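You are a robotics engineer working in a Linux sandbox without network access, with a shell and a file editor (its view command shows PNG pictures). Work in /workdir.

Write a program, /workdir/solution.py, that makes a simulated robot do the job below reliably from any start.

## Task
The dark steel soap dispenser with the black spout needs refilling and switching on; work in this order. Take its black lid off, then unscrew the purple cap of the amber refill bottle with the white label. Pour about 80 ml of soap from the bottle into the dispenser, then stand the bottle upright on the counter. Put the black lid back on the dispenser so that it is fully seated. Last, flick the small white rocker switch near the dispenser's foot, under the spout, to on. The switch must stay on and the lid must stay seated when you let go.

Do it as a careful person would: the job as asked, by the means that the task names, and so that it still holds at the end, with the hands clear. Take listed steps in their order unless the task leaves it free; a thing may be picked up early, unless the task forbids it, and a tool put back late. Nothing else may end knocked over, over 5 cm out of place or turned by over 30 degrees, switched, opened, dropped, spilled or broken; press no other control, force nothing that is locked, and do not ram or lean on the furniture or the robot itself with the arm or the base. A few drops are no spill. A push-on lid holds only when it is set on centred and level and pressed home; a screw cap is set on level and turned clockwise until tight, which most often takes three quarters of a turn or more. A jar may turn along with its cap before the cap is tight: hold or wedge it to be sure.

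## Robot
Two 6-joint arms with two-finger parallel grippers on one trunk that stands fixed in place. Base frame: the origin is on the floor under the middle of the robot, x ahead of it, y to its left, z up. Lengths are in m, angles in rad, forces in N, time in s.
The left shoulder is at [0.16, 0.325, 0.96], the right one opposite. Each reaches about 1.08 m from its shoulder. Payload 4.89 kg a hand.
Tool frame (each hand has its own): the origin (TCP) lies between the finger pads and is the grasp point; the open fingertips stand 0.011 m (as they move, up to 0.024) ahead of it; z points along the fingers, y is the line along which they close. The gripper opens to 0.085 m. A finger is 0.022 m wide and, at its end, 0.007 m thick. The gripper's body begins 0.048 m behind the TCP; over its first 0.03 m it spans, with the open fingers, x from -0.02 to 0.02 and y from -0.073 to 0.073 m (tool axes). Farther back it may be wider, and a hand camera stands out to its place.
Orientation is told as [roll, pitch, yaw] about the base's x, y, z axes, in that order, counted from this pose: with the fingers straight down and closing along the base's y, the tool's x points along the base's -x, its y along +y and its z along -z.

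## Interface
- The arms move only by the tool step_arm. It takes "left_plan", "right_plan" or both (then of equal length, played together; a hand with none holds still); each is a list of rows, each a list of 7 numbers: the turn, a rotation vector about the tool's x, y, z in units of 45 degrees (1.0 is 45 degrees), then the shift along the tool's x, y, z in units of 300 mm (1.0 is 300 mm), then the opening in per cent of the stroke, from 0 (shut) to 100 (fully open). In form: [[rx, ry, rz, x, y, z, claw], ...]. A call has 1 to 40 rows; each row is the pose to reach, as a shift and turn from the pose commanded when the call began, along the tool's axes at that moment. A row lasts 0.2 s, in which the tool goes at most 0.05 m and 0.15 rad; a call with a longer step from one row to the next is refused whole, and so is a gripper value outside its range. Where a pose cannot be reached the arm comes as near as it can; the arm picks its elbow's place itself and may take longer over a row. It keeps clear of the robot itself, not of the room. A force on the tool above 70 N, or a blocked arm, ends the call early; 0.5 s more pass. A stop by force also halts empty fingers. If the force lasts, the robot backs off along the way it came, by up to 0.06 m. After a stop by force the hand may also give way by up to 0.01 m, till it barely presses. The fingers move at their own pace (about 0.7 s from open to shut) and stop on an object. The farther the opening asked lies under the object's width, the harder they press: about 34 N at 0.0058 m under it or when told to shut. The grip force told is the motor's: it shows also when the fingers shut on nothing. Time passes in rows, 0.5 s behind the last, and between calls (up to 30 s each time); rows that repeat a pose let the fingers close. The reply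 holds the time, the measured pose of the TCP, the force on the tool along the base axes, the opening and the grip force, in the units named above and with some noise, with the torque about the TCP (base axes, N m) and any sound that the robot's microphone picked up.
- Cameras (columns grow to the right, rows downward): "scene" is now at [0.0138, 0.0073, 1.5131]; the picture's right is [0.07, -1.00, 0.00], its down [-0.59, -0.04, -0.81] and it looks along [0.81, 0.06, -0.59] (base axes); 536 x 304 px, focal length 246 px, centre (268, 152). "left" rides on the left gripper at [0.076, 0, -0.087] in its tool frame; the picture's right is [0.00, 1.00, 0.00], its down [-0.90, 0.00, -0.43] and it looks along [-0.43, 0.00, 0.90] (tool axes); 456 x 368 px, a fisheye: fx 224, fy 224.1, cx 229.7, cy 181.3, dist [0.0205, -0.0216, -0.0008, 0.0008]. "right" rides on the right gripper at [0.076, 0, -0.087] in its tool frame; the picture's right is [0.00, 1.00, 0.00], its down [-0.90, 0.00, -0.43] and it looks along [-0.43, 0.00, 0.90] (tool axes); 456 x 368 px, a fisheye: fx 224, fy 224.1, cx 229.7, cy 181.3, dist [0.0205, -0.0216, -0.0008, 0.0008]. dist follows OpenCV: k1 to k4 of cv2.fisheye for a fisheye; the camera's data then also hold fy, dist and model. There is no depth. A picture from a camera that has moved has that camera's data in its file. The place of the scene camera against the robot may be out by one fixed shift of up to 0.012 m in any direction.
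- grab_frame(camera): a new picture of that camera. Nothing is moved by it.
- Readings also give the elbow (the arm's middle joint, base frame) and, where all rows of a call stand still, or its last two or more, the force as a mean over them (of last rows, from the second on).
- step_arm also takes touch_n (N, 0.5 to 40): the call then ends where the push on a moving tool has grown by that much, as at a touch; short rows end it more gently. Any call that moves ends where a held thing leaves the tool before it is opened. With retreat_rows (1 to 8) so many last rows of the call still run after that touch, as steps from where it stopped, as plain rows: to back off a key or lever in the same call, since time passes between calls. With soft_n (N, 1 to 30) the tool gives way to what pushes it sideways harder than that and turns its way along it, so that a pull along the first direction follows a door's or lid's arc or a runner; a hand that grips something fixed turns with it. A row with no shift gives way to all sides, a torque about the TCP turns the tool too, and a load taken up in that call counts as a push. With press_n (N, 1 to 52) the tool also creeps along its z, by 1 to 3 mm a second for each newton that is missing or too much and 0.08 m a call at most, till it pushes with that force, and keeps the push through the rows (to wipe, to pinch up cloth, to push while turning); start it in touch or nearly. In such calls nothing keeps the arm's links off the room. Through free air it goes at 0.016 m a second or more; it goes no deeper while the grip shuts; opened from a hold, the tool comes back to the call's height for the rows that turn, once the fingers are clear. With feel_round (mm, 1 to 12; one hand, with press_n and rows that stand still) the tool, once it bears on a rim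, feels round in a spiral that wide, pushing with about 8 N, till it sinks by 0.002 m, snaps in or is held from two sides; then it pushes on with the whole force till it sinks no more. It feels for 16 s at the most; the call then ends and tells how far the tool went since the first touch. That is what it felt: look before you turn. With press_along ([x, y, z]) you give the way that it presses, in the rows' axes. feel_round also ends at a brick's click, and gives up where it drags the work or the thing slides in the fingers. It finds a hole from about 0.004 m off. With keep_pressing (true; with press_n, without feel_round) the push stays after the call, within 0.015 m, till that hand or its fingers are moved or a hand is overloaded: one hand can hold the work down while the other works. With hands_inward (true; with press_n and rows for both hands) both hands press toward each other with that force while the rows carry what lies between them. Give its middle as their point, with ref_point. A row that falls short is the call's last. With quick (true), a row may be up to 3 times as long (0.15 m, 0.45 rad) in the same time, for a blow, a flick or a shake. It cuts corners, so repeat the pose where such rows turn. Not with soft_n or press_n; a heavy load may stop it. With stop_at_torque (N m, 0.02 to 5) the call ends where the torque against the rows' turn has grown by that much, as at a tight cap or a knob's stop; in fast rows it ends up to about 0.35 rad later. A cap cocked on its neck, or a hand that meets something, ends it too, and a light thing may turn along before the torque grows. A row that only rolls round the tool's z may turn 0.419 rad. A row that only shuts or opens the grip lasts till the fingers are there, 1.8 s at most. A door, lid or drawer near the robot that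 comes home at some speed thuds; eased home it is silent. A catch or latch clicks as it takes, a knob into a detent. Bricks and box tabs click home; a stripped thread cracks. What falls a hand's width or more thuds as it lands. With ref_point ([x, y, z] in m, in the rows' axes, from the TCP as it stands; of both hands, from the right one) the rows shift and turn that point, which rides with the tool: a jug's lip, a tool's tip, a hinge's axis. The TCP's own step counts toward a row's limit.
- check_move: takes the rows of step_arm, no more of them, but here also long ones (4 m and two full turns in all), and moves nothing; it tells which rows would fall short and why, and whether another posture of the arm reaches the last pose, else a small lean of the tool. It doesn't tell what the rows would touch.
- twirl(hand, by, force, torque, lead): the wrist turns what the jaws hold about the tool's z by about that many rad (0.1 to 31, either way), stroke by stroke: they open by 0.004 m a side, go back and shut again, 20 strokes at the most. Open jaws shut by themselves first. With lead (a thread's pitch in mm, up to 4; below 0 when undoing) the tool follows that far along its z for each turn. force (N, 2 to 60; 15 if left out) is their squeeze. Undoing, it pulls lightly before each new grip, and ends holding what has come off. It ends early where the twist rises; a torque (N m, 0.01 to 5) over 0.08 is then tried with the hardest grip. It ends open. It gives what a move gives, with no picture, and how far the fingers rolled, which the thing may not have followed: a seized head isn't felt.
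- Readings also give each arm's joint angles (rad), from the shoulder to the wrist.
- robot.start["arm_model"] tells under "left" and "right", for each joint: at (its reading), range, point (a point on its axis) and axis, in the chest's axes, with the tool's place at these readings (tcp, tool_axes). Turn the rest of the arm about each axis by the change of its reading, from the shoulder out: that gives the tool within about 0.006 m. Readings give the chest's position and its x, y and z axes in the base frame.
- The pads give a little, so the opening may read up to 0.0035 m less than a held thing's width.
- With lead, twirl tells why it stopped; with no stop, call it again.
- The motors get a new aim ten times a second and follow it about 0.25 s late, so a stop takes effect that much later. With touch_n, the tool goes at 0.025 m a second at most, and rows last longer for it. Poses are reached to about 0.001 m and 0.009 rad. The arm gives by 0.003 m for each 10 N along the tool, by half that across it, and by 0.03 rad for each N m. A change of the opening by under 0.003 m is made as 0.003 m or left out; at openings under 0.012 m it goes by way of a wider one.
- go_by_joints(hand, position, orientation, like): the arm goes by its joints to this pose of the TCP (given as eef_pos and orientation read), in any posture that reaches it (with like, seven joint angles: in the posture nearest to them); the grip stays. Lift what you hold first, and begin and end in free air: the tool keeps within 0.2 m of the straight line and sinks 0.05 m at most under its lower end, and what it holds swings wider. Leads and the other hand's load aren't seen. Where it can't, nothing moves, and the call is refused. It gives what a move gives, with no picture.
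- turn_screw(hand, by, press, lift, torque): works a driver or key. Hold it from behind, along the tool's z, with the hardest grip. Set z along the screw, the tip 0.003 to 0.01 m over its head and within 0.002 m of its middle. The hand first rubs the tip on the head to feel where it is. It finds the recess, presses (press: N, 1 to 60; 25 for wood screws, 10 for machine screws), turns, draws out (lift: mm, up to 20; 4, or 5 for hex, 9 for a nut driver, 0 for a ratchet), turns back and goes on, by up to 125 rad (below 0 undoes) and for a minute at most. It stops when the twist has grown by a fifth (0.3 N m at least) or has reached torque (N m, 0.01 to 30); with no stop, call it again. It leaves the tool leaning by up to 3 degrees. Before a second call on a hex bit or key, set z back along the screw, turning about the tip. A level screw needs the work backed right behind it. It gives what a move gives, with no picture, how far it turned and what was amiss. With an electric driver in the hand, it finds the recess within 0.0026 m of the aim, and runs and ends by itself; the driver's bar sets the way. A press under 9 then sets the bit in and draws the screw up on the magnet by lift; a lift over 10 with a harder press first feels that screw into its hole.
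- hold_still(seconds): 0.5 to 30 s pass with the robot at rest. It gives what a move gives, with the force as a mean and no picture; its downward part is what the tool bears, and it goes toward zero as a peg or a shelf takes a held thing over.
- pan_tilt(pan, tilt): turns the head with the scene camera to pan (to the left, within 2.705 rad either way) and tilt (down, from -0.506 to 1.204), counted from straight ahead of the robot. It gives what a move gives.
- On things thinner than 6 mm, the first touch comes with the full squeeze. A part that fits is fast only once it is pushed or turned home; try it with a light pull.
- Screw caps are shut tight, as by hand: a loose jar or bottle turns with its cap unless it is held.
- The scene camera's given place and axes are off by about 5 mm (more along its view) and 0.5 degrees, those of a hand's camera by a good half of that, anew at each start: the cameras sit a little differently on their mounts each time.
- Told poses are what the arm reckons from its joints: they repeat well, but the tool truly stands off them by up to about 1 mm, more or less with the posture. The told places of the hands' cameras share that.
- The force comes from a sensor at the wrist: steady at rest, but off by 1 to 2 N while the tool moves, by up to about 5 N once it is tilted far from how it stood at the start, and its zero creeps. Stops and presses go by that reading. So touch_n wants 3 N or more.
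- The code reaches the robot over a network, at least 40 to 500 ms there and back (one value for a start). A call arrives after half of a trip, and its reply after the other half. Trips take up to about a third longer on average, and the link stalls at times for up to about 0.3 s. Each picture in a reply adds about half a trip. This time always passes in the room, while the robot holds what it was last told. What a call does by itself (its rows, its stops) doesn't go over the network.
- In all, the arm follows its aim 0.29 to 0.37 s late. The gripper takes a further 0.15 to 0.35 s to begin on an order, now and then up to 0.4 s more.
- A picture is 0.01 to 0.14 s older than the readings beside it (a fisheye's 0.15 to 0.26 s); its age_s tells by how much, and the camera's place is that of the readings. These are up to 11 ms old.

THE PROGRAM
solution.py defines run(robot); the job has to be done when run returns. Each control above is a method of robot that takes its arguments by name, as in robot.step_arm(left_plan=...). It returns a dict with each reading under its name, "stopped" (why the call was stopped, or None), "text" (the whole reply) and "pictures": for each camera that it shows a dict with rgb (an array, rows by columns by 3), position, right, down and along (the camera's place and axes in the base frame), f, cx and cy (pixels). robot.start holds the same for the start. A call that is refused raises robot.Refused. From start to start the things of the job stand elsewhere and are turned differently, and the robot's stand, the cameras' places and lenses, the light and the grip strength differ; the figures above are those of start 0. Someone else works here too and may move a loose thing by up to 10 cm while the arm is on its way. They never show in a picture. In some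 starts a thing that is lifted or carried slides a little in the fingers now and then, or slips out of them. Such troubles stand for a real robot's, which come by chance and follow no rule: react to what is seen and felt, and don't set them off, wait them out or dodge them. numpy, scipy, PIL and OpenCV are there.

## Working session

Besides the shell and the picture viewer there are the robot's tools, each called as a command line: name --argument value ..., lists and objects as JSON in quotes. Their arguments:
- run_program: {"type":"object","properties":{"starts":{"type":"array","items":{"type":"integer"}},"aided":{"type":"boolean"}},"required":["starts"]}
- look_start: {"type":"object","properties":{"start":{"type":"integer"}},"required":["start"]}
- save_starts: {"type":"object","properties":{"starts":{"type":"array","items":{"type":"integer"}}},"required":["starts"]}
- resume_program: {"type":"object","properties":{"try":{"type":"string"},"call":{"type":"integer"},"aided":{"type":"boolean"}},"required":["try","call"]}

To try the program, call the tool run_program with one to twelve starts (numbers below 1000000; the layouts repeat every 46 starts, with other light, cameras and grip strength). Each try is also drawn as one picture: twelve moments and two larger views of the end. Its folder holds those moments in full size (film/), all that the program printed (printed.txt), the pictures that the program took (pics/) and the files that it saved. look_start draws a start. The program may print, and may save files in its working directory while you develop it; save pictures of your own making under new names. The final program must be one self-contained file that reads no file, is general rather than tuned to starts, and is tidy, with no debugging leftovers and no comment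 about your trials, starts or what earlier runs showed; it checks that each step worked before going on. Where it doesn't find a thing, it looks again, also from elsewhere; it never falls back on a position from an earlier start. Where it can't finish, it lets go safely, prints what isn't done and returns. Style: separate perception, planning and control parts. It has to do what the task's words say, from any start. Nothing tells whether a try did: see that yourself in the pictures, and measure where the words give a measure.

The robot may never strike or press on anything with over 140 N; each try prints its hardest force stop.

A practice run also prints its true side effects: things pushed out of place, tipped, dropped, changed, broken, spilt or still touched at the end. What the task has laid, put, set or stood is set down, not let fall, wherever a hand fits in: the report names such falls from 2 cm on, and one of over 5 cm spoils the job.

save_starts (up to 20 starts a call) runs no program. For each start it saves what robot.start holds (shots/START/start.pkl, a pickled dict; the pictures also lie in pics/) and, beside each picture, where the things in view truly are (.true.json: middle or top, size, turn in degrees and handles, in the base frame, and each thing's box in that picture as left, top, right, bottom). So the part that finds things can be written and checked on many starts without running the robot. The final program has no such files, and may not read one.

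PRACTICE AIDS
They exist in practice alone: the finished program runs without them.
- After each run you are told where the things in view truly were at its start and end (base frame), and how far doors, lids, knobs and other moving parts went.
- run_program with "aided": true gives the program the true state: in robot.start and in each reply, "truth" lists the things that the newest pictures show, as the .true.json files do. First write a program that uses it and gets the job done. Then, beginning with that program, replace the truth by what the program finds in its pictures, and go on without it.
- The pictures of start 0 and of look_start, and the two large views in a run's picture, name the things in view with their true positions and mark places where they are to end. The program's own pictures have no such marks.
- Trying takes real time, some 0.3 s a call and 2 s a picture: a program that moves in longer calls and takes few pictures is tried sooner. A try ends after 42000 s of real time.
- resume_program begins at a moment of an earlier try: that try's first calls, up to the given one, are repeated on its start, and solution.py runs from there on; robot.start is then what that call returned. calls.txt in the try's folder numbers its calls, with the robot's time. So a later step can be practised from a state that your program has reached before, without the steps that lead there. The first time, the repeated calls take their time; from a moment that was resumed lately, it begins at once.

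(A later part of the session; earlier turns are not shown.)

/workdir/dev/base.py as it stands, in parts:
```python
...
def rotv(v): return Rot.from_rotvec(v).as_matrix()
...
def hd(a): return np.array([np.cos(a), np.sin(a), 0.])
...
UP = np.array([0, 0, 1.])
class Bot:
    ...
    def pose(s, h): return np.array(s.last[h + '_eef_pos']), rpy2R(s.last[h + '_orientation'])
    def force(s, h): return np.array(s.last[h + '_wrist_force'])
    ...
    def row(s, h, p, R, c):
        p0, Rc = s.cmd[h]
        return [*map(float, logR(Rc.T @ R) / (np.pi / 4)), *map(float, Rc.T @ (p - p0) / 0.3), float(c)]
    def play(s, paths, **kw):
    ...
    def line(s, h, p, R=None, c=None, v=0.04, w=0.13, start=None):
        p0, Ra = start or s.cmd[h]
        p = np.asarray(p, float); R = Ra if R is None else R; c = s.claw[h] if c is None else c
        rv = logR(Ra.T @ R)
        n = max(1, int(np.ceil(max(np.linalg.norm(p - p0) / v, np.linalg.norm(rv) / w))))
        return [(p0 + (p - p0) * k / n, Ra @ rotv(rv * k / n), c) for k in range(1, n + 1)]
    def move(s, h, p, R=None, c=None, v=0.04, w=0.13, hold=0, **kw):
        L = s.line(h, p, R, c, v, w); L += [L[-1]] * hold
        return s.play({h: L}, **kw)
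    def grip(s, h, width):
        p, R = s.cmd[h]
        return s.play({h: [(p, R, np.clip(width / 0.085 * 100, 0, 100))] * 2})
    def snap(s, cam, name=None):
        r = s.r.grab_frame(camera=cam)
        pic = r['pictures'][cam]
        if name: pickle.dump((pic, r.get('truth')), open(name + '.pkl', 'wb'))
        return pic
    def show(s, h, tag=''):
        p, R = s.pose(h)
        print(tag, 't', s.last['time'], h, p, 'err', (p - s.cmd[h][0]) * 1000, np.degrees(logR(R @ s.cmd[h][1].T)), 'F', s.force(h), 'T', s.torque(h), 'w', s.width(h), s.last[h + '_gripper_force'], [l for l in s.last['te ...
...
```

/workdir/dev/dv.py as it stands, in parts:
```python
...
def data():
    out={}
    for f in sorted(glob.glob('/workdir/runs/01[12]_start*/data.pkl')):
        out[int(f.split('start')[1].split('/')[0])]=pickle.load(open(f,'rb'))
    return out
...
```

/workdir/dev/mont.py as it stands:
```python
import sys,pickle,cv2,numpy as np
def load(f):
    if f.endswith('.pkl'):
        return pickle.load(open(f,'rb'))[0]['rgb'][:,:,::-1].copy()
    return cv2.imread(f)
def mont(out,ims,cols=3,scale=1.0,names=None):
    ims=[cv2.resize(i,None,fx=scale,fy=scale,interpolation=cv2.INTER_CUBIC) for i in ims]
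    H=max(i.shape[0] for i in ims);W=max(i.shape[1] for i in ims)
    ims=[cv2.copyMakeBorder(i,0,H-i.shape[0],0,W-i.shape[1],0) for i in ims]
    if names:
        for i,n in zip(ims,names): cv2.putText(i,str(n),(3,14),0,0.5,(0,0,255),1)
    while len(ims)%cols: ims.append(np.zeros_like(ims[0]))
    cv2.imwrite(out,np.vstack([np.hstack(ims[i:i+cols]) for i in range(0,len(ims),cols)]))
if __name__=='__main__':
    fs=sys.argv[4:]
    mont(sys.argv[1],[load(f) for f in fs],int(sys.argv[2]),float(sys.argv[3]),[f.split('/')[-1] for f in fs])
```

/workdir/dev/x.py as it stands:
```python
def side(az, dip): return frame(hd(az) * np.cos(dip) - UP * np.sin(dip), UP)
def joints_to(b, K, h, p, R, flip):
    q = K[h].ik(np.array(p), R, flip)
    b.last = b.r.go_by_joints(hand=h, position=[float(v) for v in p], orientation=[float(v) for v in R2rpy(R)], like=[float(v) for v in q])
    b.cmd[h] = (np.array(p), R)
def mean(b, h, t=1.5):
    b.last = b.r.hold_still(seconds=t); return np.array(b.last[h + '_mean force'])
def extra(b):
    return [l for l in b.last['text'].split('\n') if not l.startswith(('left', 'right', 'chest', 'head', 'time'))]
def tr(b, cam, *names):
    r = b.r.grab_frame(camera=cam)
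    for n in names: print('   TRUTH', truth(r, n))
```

View /workdir/v/a.png

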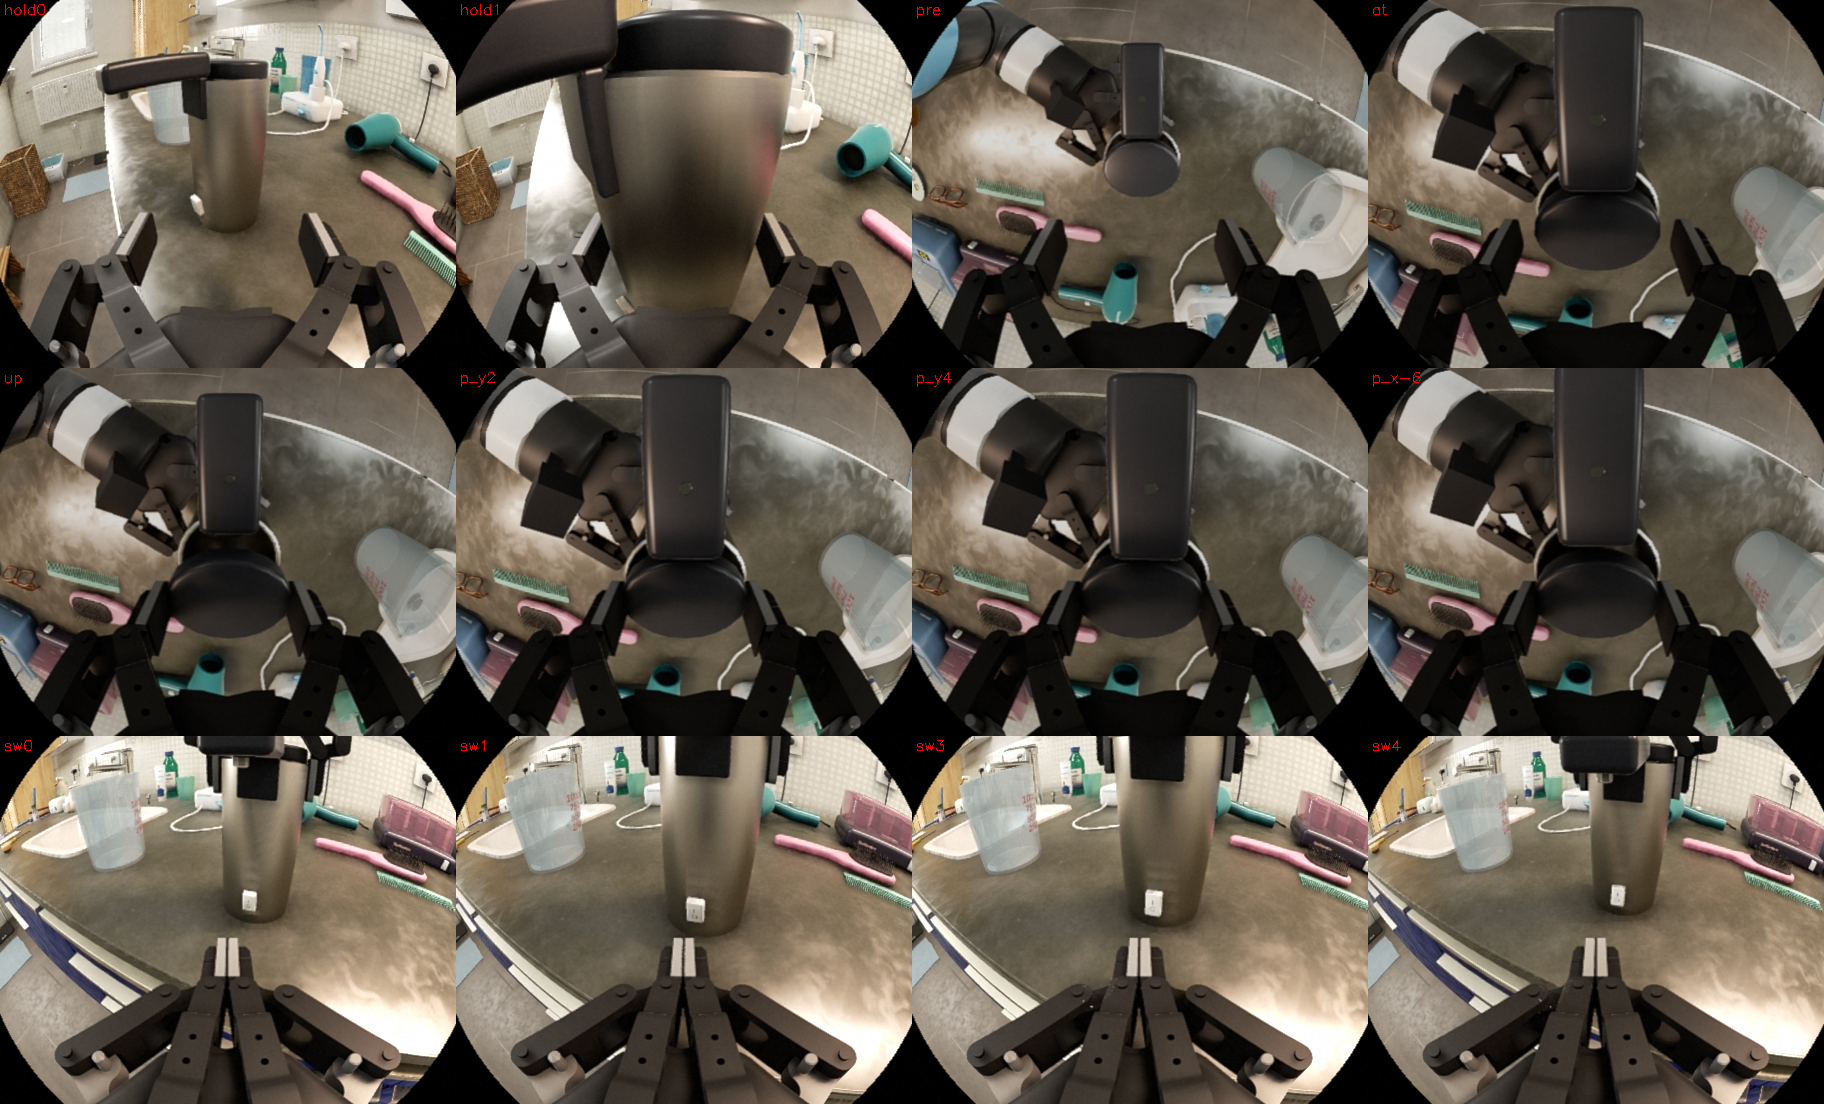

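```bash
cd /workdir; ls runs/013_start17 runs/013_start17/film; head -12 runs/013_start11/calls.txt | cut -c1-200; tail -42 runs/013_start17/calls.txt | cut -c1-60 | paste - - - ; cat runs/013_start11/printed.txt | head -3 | cut -c1-300
```

```text
runs/013_start17:
calls.txt
data.pkl
film
film.png
pics
printed.txt
solution.py

runs/013_start17/film:
00_0s.png
01_20s.png
02_37s.png
03_53s.png
04_71s.png
05_89s.png
06_100s.png
07_118s.png
08_140s.png
09_166s.png
10_184s.png
11_209s.png
1 2.5 s step_arm
2 6.7 s go_by_joints
3 7.1 s grab_frame
4 10.3 s step_arm
5 12.6 s step_arm
6 13.0 s grab_frame
7 16.0 s step_arm
8 16.4 s grab_frame
9 19.1 s step_arm
10 19.5 s grab_frame
11 22.0 s step_arm
12 22.4 s grab_frame
141 162.3 s step_arm	142 164.0 s step_arm	143 165.6 s step_arm
144 167.1 s step_arm	145 167.2 s grab_frame	146 168.6 s step_arm
147 171.0 s step_arm	148 173.1 s step_arm	149 173.2 s grab_frame
150 174.8 s step_arm	151 174.9 s grab_frame	152 175.0 s grab_frame
153 176.2 s step_arm	154 177.3 s step_arm	155 178.4 s step_arm
156 179.6 s step_arm	157 180.8 s step_arm	158 181.9 s step_arm
159 183.1 s step_arm	160 184.2 s step_arm	161 185.4 s step_arm
162 186.5 s step_arm	163 187.7 s step_arm	164 188.8 s step_arm
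165 190.0 s step_arm	166 191.1 s step_arm	167 192.3 s step_arm
168 193.4 s step_arm	169 194.6 s step_arm	170 195.8 s step_arm
171 196.9 s step_arm	172 198.0 s step_arm	173 199.2 s step_arm
174 200.3 s step_arm	175 201.5 s step_arm	176 201.8 s grab_frame
177 203.3 s step_arm	178 203.4 s grab_frame	179 205.0 s step_arm
180 205.1 s grab_frame	181 207.1 s step_arm	182 208.6 s step_arm
held t 19.1 right [0.8129 0.0469 0.9363] err [-16.111  -86.8909  -3.7   ] [-1.0499  1.2657 -9.1209] F [-0.6 -1.9 -0.4] T [ 0.1  -0.07  0.08] w 0.0 26.8 []
lid t 25.3 left [0.8258 0.1357 1.0492] err [-5.2  1.7  4.2] [-0.0427 -0.6957 -0.0992] F [ 0.4 -0.6  3.5] T [-0.04 -0.01  0.01] w 0.068 36.0 []
pull [np.float64(1.1), np.float64(-2.9), np.float64(-3.4), np.float64(-3.4), np.float64(-3.2), np.float64(-3.5), np.float64(-3.6), np.float64(-4.0), np.float64(-3.8), np.float64(-3.7), np.float64(-3.4), np.float64(-3.5), np.float64(-3.3), np.float64(-3.7), np.float64(-3.8)]
```

View /workdir/runs/013_start17/film.png

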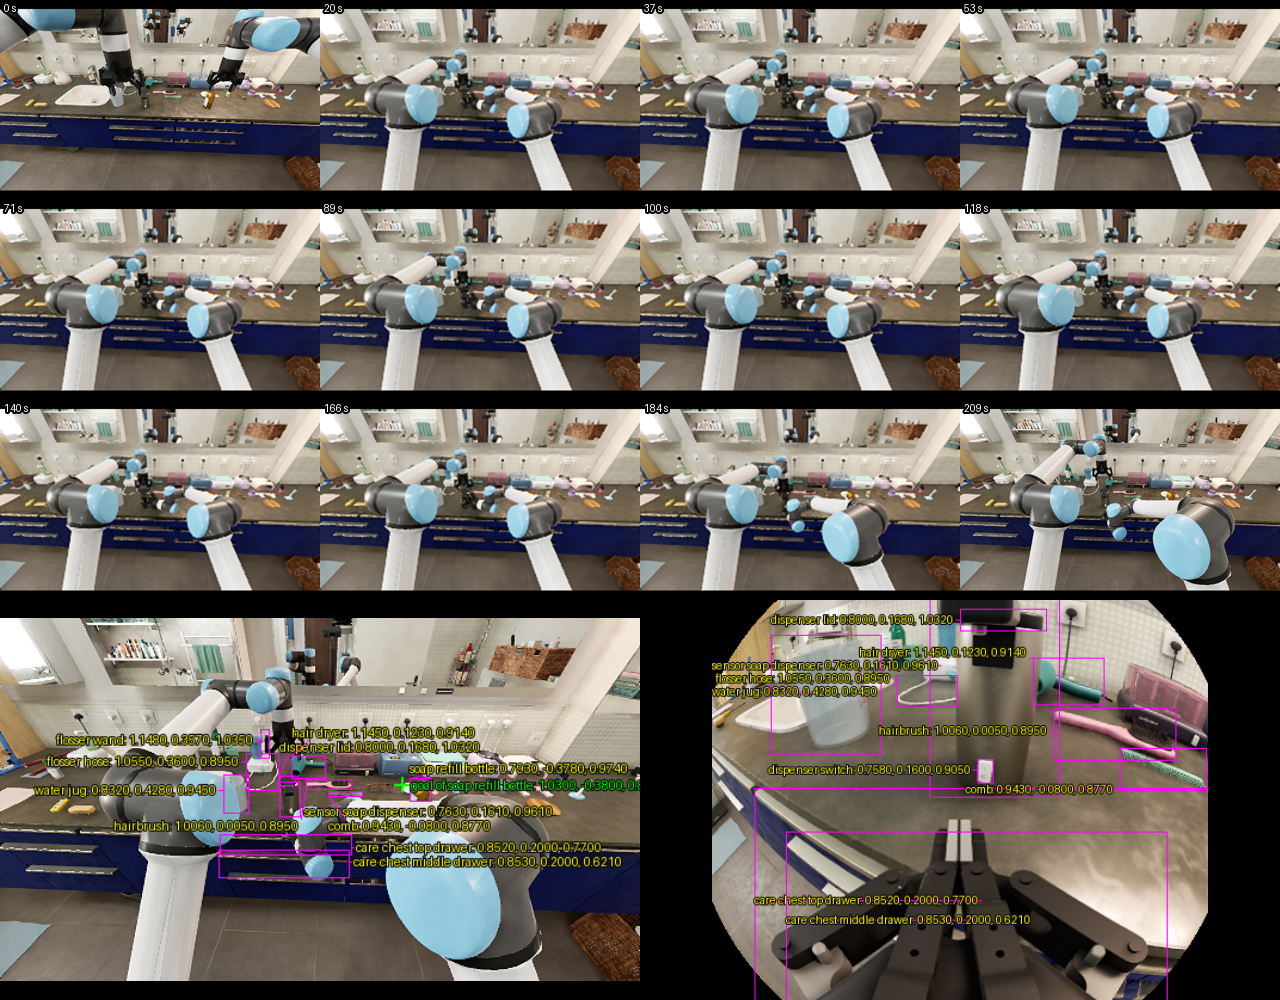

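```bash
cd /workdir/dev; cat > e9.py <<'E'
def run(robot):
    robot.hold_still(seconds=3)
E
cat e9.py > ../solution.py; cat > /tmp/m.py <<'E'
exec(open('/workdir/dev/dv.py').read())
d=pickle.load(open('/workdir/runs/013_start17/data.pkl','rb'))
N=['sw1','sw2','sw3']
mont('/workdir/v/a.png',[(255*(d[n]['pic']['rgb'][:,70:400,::-1]/255.)**.7).astype(np.uint8) for n in N],3,1.7,N)
E
python3 /tmp/m.py
```

```text
(no output)
```

resume_program --try "013_start17" --call 151

```text
start 17: the program ran to its end; ended at 179 s after 1 calls; force stops 0; side effects: soap dispenser is still touched; picture: runs/014_start17/film.png
truly, at the start (base frame, m): sensor soap dispenser middle [0.75, 0.16, 0.961], turned -80.0 degrees; soap refill bottle middle [0.793, -0.378, 0.974], turned 159.0 degrees; counter top [1.03, -0.38, 0.875], turned 180.0 degrees; bottle cap middle [0.793, -0.378, 1.068], turned 159.0 degrees
truly, at the end (base frame, m): sensor soap dispenser middle [0.751, 0.159, 0.961], turned -81.0 degrees; soap refill bottle middle [0.793, -0.378, 0.974], turned 159.0 degrees; counter top [1.03, -0.38, 0.875], turned 180.0 degrees; dispenser switch middle [0.746, 0.158, 0.905], turned to -9.0 degrees (shut -9.0, open 9.0); dispenser lid middle [0.787, 0.165, 1.032], turned -81.0 degrees; care chest top drawer middle [0.852, 0.2, 0.77], slid to 0.0 (shut 0.0, open 0.36); water jug middle [0.832, 0.428, 0.945], turned 20.0 degrees; hairbrush middle [1.006, 0.005, 0.895], turned -90.0 degrees; comb middle [0.943, -0.08, 0.877], turned -90.0 degrees; care chest middle drawer middle [0.853, 0.2, 0.621], slid to 0.0 (shut 0.0, open 0.36); flosser hose middle [1.055, 0.36, 0.895]; hair dryer middle [1.145, 0.123, 0.914], turned -90.0 degrees
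truly, parts that move: care chest top drawer slides from 0 (shut) to 360 (open) mm: 0 at the start, 0 to 0 on the way, 0 at the end; care chest middle drawer slides from 0 (shut) to 360 (open) mm: 0 at the start, 0 to 0 on the way, 0 at the end; dispenser switch turns from -9 (shut) to 9 (open) degrees: -9 at the start, -9 to -9 on the way, -9 at the end
```

View /workdir/v/a.png

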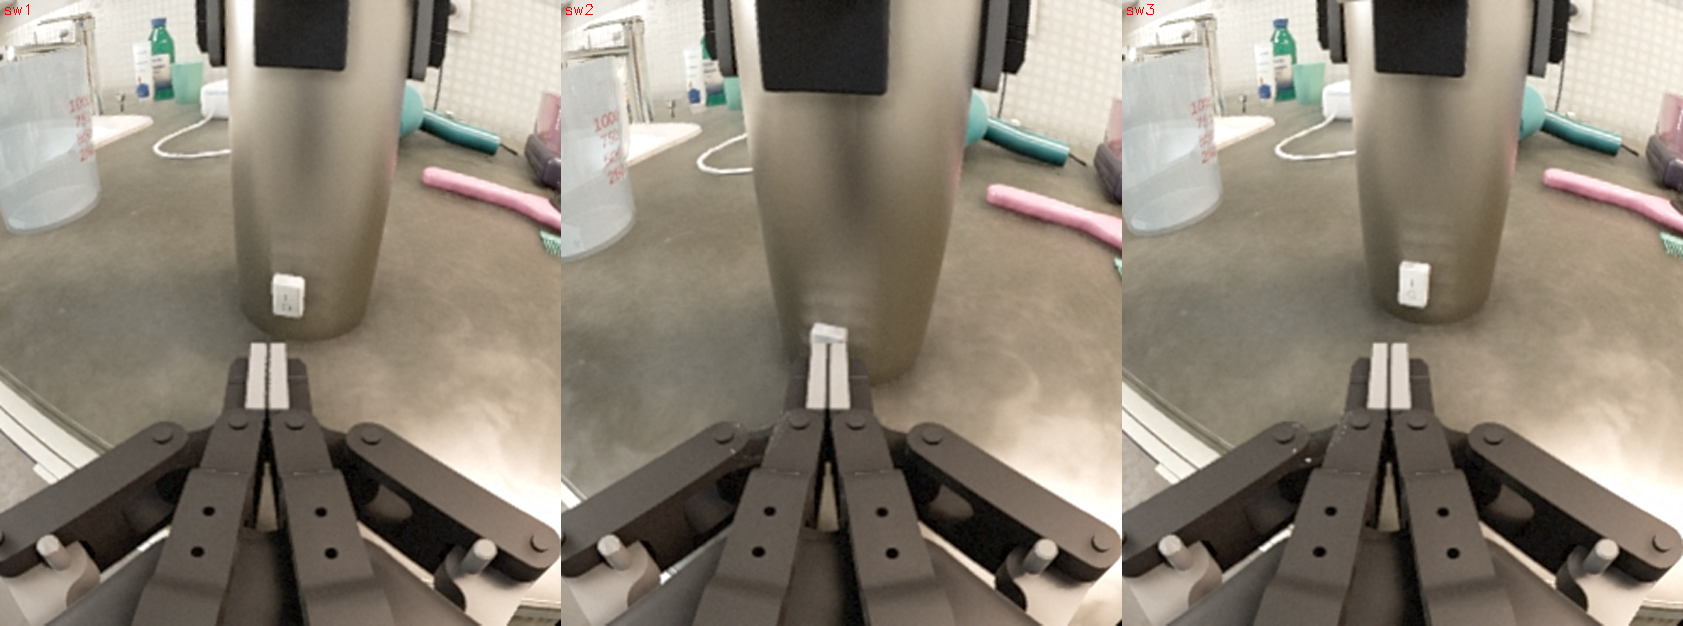

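```bash
cd /workdir/dev
cat > e9.py <<'E'
def run(robot):
    b = Bot(robot); c = np.array([0.787, 0.165, 0.875]); sp = np.radians(-171); n = hd(sp + np.pi)
    beta = np.radians(BETA)
    b.move('left', b.cmd['left'][0] - UP * 0.006, c=0, hold=1); print('L', b.force('left'))
    b.claw['right'] = 0
    Rs = side(sp + np.pi + beta, np.radians(15)); lead = Rs @ [0.011, 0.006, 0.022]; aim = c + 0.045 * hd(sp) + UP * 0.0365
    b.move('right', b.cmd['right'][0] - 0.04 * n + UP * 0.01)
    L = b.line('right', aim - lead - 0.015 * n - 0.04 * Rs[:, 2], Rs)
    print(robot.check_move(right_plan=[b.row('right', *w) for w in L])['text'][:600])
    b.play({'right': L}); b.show('right')
    b.move('right', aim - lead - 0.010 * n, hold=1); b.snap('right', 's0')
    b.move('right', aim - lead + 0.008 * n, v=0.001, touch_n=8); b.show('right'); print((b.pose('right')[0] + lead - c) @ hd(sp)); b.snap('right', 's1'); b.snap('scene', 's2')
    robot.hold_still(seconds=30); b.snap('right', 's3')
    b.move('right', aim - lead - 0.010 * n - 0.1 * Rs[:, 2], hold=1); b.snap('right', 's4')
    b.grip('left', 0.085); b.move('left', c + UP * 0.26)
E
(cat base.py x.py; echo "BETA=60"; cat e9.py) > ../solution.py
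```

```text
(no output)
```

resume_program --try "013_start17" --call 151

```text
start 17: the program ran to its end; ended at 220 s after 15 calls; force stops 0; side effects: none; picture: runs/015_start17/film.png
truly, at the start (base frame, m): sensor soap dispenser middle [0.75, 0.16, 0.961], turned -80.0 degrees; soap refill bottle middle [0.793, -0.378, 0.974], turned 159.0 degrees; counter top [1.03, -0.38, 0.875], turned 180.0 degrees; bottle cap middle [0.793, -0.378, 1.068], turned 159.0 degrees
truly, at the end (base frame, m): sensor soap dispenser middle [0.752, 0.16, 0.961], turned -81.0 degrees; soap refill bottle middle [0.793, -0.378, 0.974], turned 159.0 degrees; counter top [1.03, -0.38, 0.875], turned 180.0 degrees; dispenser switch middle [0.747, 0.159, 0.905], turned to -8.9 degrees (shut -9.0, open 9.0); dispenser lid middle [0.789, 0.166, 1.032], turned -81.0 degrees; care chest top drawer middle [0.852, 0.2, 0.77], slid to 0.0 (shut 0.0, open 0.36); comb middle [0.943, -0.08, 0.877], turned -90.0 degrees; water jug middle [0.832, 0.428, 0.945], turned 20.0 degrees; hairbrush middle [1.006, 0.005, 0.895], turned -90.0 degrees; care chest middle drawer middle [0.853, 0.2, 0.621], slid to 0.0 (shut 0.0, open 0.36); flosser hose middle [1.055, 0.36, 0.895]; jet button middle [1.134, 0.357, 1.009], slid to -0.0 (shut 0.0, open 0.003); reading glasses middle [0.99, -0.26, 0.896], turned -85.0 degrees; flosser wand middle [1.148, 0.357, 1.035], turned -90.0 degrees; hair dryer middle [1.145, 0.123, 0.914], turned -90.0 degrees
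truly, parts that move: dispenser switch turns from -9 (shut) to 9 (open) degrees: -9 at the start, -9 to -8.6 on the way, -8.9 at the end; care chest top drawer slides from 0 (shut) to 360 (open) mm: 0 at the start, 0 to 0 on the way, 0 at the end; care chest middle drawer slides from 0 (shut) to 360 (open) mm: 0 at the start, 0 to 0 on the way, 0 at the end; hair dryer switch slides from 0 (shut) to 22 (open) mm: 0 at the start, 0 to 0 on the way, 0 at the end; jet button slides from 0 (shut) to 3 (open) mm: -0 at the start, -0 to -0 on the way, -0 at the end; flosser dial turns from 0 (shut) to 160 (open) degrees: 0 at the start, 0 to 0 on the way, 0 at the end
L [-0.8  0.3 12.2]
every row is in reach
 t 179.4 right [0.6995 0.0994 0.9167] err [-0.1552  0.2035 -0.2216] [ 0.1824  0.1505 -0.1236] F [ 0.2 -2.2  5.6] T [-0.61  0.27  0.1 ] w 0.0 26.0 []
STOPPED stopped in row 15 (right hand): the force on the tool changed by as much as was asked; the commanded pose now lies on the row's line, as far along as the tool got
 t 184.5 right [0.7289 0.1378 0.9066] err [0. 0. 0.] [0. 0. 0.] F [-0.9 -1.9  4.7] T [-0.56  0.23  0.06] w 0.0 26.9 ["stopped in row 15 (right hand): the force on the tool changed by as much as was asked; the commanded pose now lies on the row's line, as far along as the tool got"]
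0.044394868777721586
```

```bash
cd /workdir/dev; python3 - <<'E'
s=open('e9.py').read()
s=s.replace("Rs = side(sp + np.pi + beta, np.radians(15));","Rs = rotv(np.cross(UP, n) * np.radians(14)) @ side(sp + np.pi + beta, np.radians(8));").replace("UP * 0.0365","UP * 0.042").replace("touch_n=8","touch_n=10").replace("[0.011, 0.006, 0.022]","[0.010, 0.006, 0.022]")
s=s.replace("b.show('right'); print((b.pose","print(b.force('right'), extra(b)[1:]); print((b.pose").replace("b.play({'right': L}); b.show('right')","b.play({'right': L}); print(b.force('right'), Rs[:,1])")
open('e9.py','w').write(s)
E
(cat base.py x.py; echo "BETA=60"; cat e9.py) > ../solution.py
```

```text
(no output)
```

resume_program --try "013_start17" --call 151

```text
start 17: the program ran to its end; ended at 221 s after 15 calls; force stops 0; side effects: none; picture: runs/016_start17/film.png
truly, at the start (base frame, m): sensor soap dispenser middle [0.75, 0.16, 0.961], turned -80.0 degrees; soap refill bottle middle [0.793, -0.378, 0.974], turned 159.0 degrees; counter top [1.03, -0.38, 0.875], turned 180.0 degrees; bottle cap middle [0.793, -0.378, 1.068], turned 159.0 degrees
truly, at the end (base frame, m): sensor soap dispenser middle [0.752, 0.16, 0.961], turned -81.0 degrees; soap refill bottle middle [0.793, -0.378, 0.974], turned 159.0 degrees; counter top [1.03, -0.38, 0.875], turned 180.0 degrees; dispenser switch middle [0.747, 0.159, 0.905], turned to 9.0 degrees (shut -9.0, open 9.0); dispenser lid middle [0.789, 0.166, 1.032], turned -81.0 degrees; care chest top drawer middle [0.852, 0.2, 0.77], slid to 0.0 (shut 0.0, open 0.36); comb middle [0.943, -0.08, 0.877], turned -90.0 degrees; water jug middle [0.832, 0.428, 0.945], turned 20.0 degrees; hairbrush middle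 [1.006, 0.005, 0.895], turned -90.0 degrees; care chest middle drawer middle [0.853, 0.2, 0.621], slid to 0.0 (shut 0.0, open 0.36); flosser hose middle [1.055, 0.36, 0.895]; jet button middle [1.134, 0.357, 1.009], slid to -0.0 (shut 0.0, open 0.003); reading glasses middle [0.99, -0.26, 0.896], turned -85.0 degrees; flosser wand middle [1.148, 0.357, 1.035], turned -90.0 degrees; hair dryer middle [1.145, 0.123, 0.914], turned -90.0 degrees
truly, parts that move: dispenser switch turns from -9 (shut) to 9 (open) degrees: -9 at the start, -9 to 9 on the way, 9 at the end; care chest top drawer slides from 0 (shut) to 360 (open) mm: 0 at the start, 0 to 0 on the way, 0 at the end; care chest middle drawer slides from 0 (shut) to 360 (open) mm: 0 at the start, 0 to 0 on the way, 0 at the end; flosser dial turns from 0 (shut) to 160 (open) degrees: 0 at the start, 0 to 0 on the way, 0 at the end; jet button slides from 0 (shut) to 3 (open) mm: -0 at the start, -0 to -0 on the way, -0 at the end; hair dryer switch slides from 0 (shut) to 22 (open) mm: 0 at the start, 0 to 0 on the way, 0 at the end
L [ 0.  -0.5 10.7]
every row is in reach
[ 0.2 -2.3  5.3] [ 0.9082 -0.3624 -0.2095]
STOPPED stopped in row 18 (right hand): the force on the tool changed by as much as was asked; the commanded pose now lies on the row's line, as far along as the tool got
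[-1.3 -2.2  6.6] ["stopped in row 18 (right hand): the force on the tool changed by as much as was asked; the commanded pose now lies on the row's line, as far along as the tool got"]
0.04067273295642447
```

```bash
cd /workdir/runs/016_start17; python3 /workdir/dev/mont.py /workdir/v/a.png 4 1 s0.pkl s1.pkl s3.pkl s4.pkl
```

```text
(no output)
```

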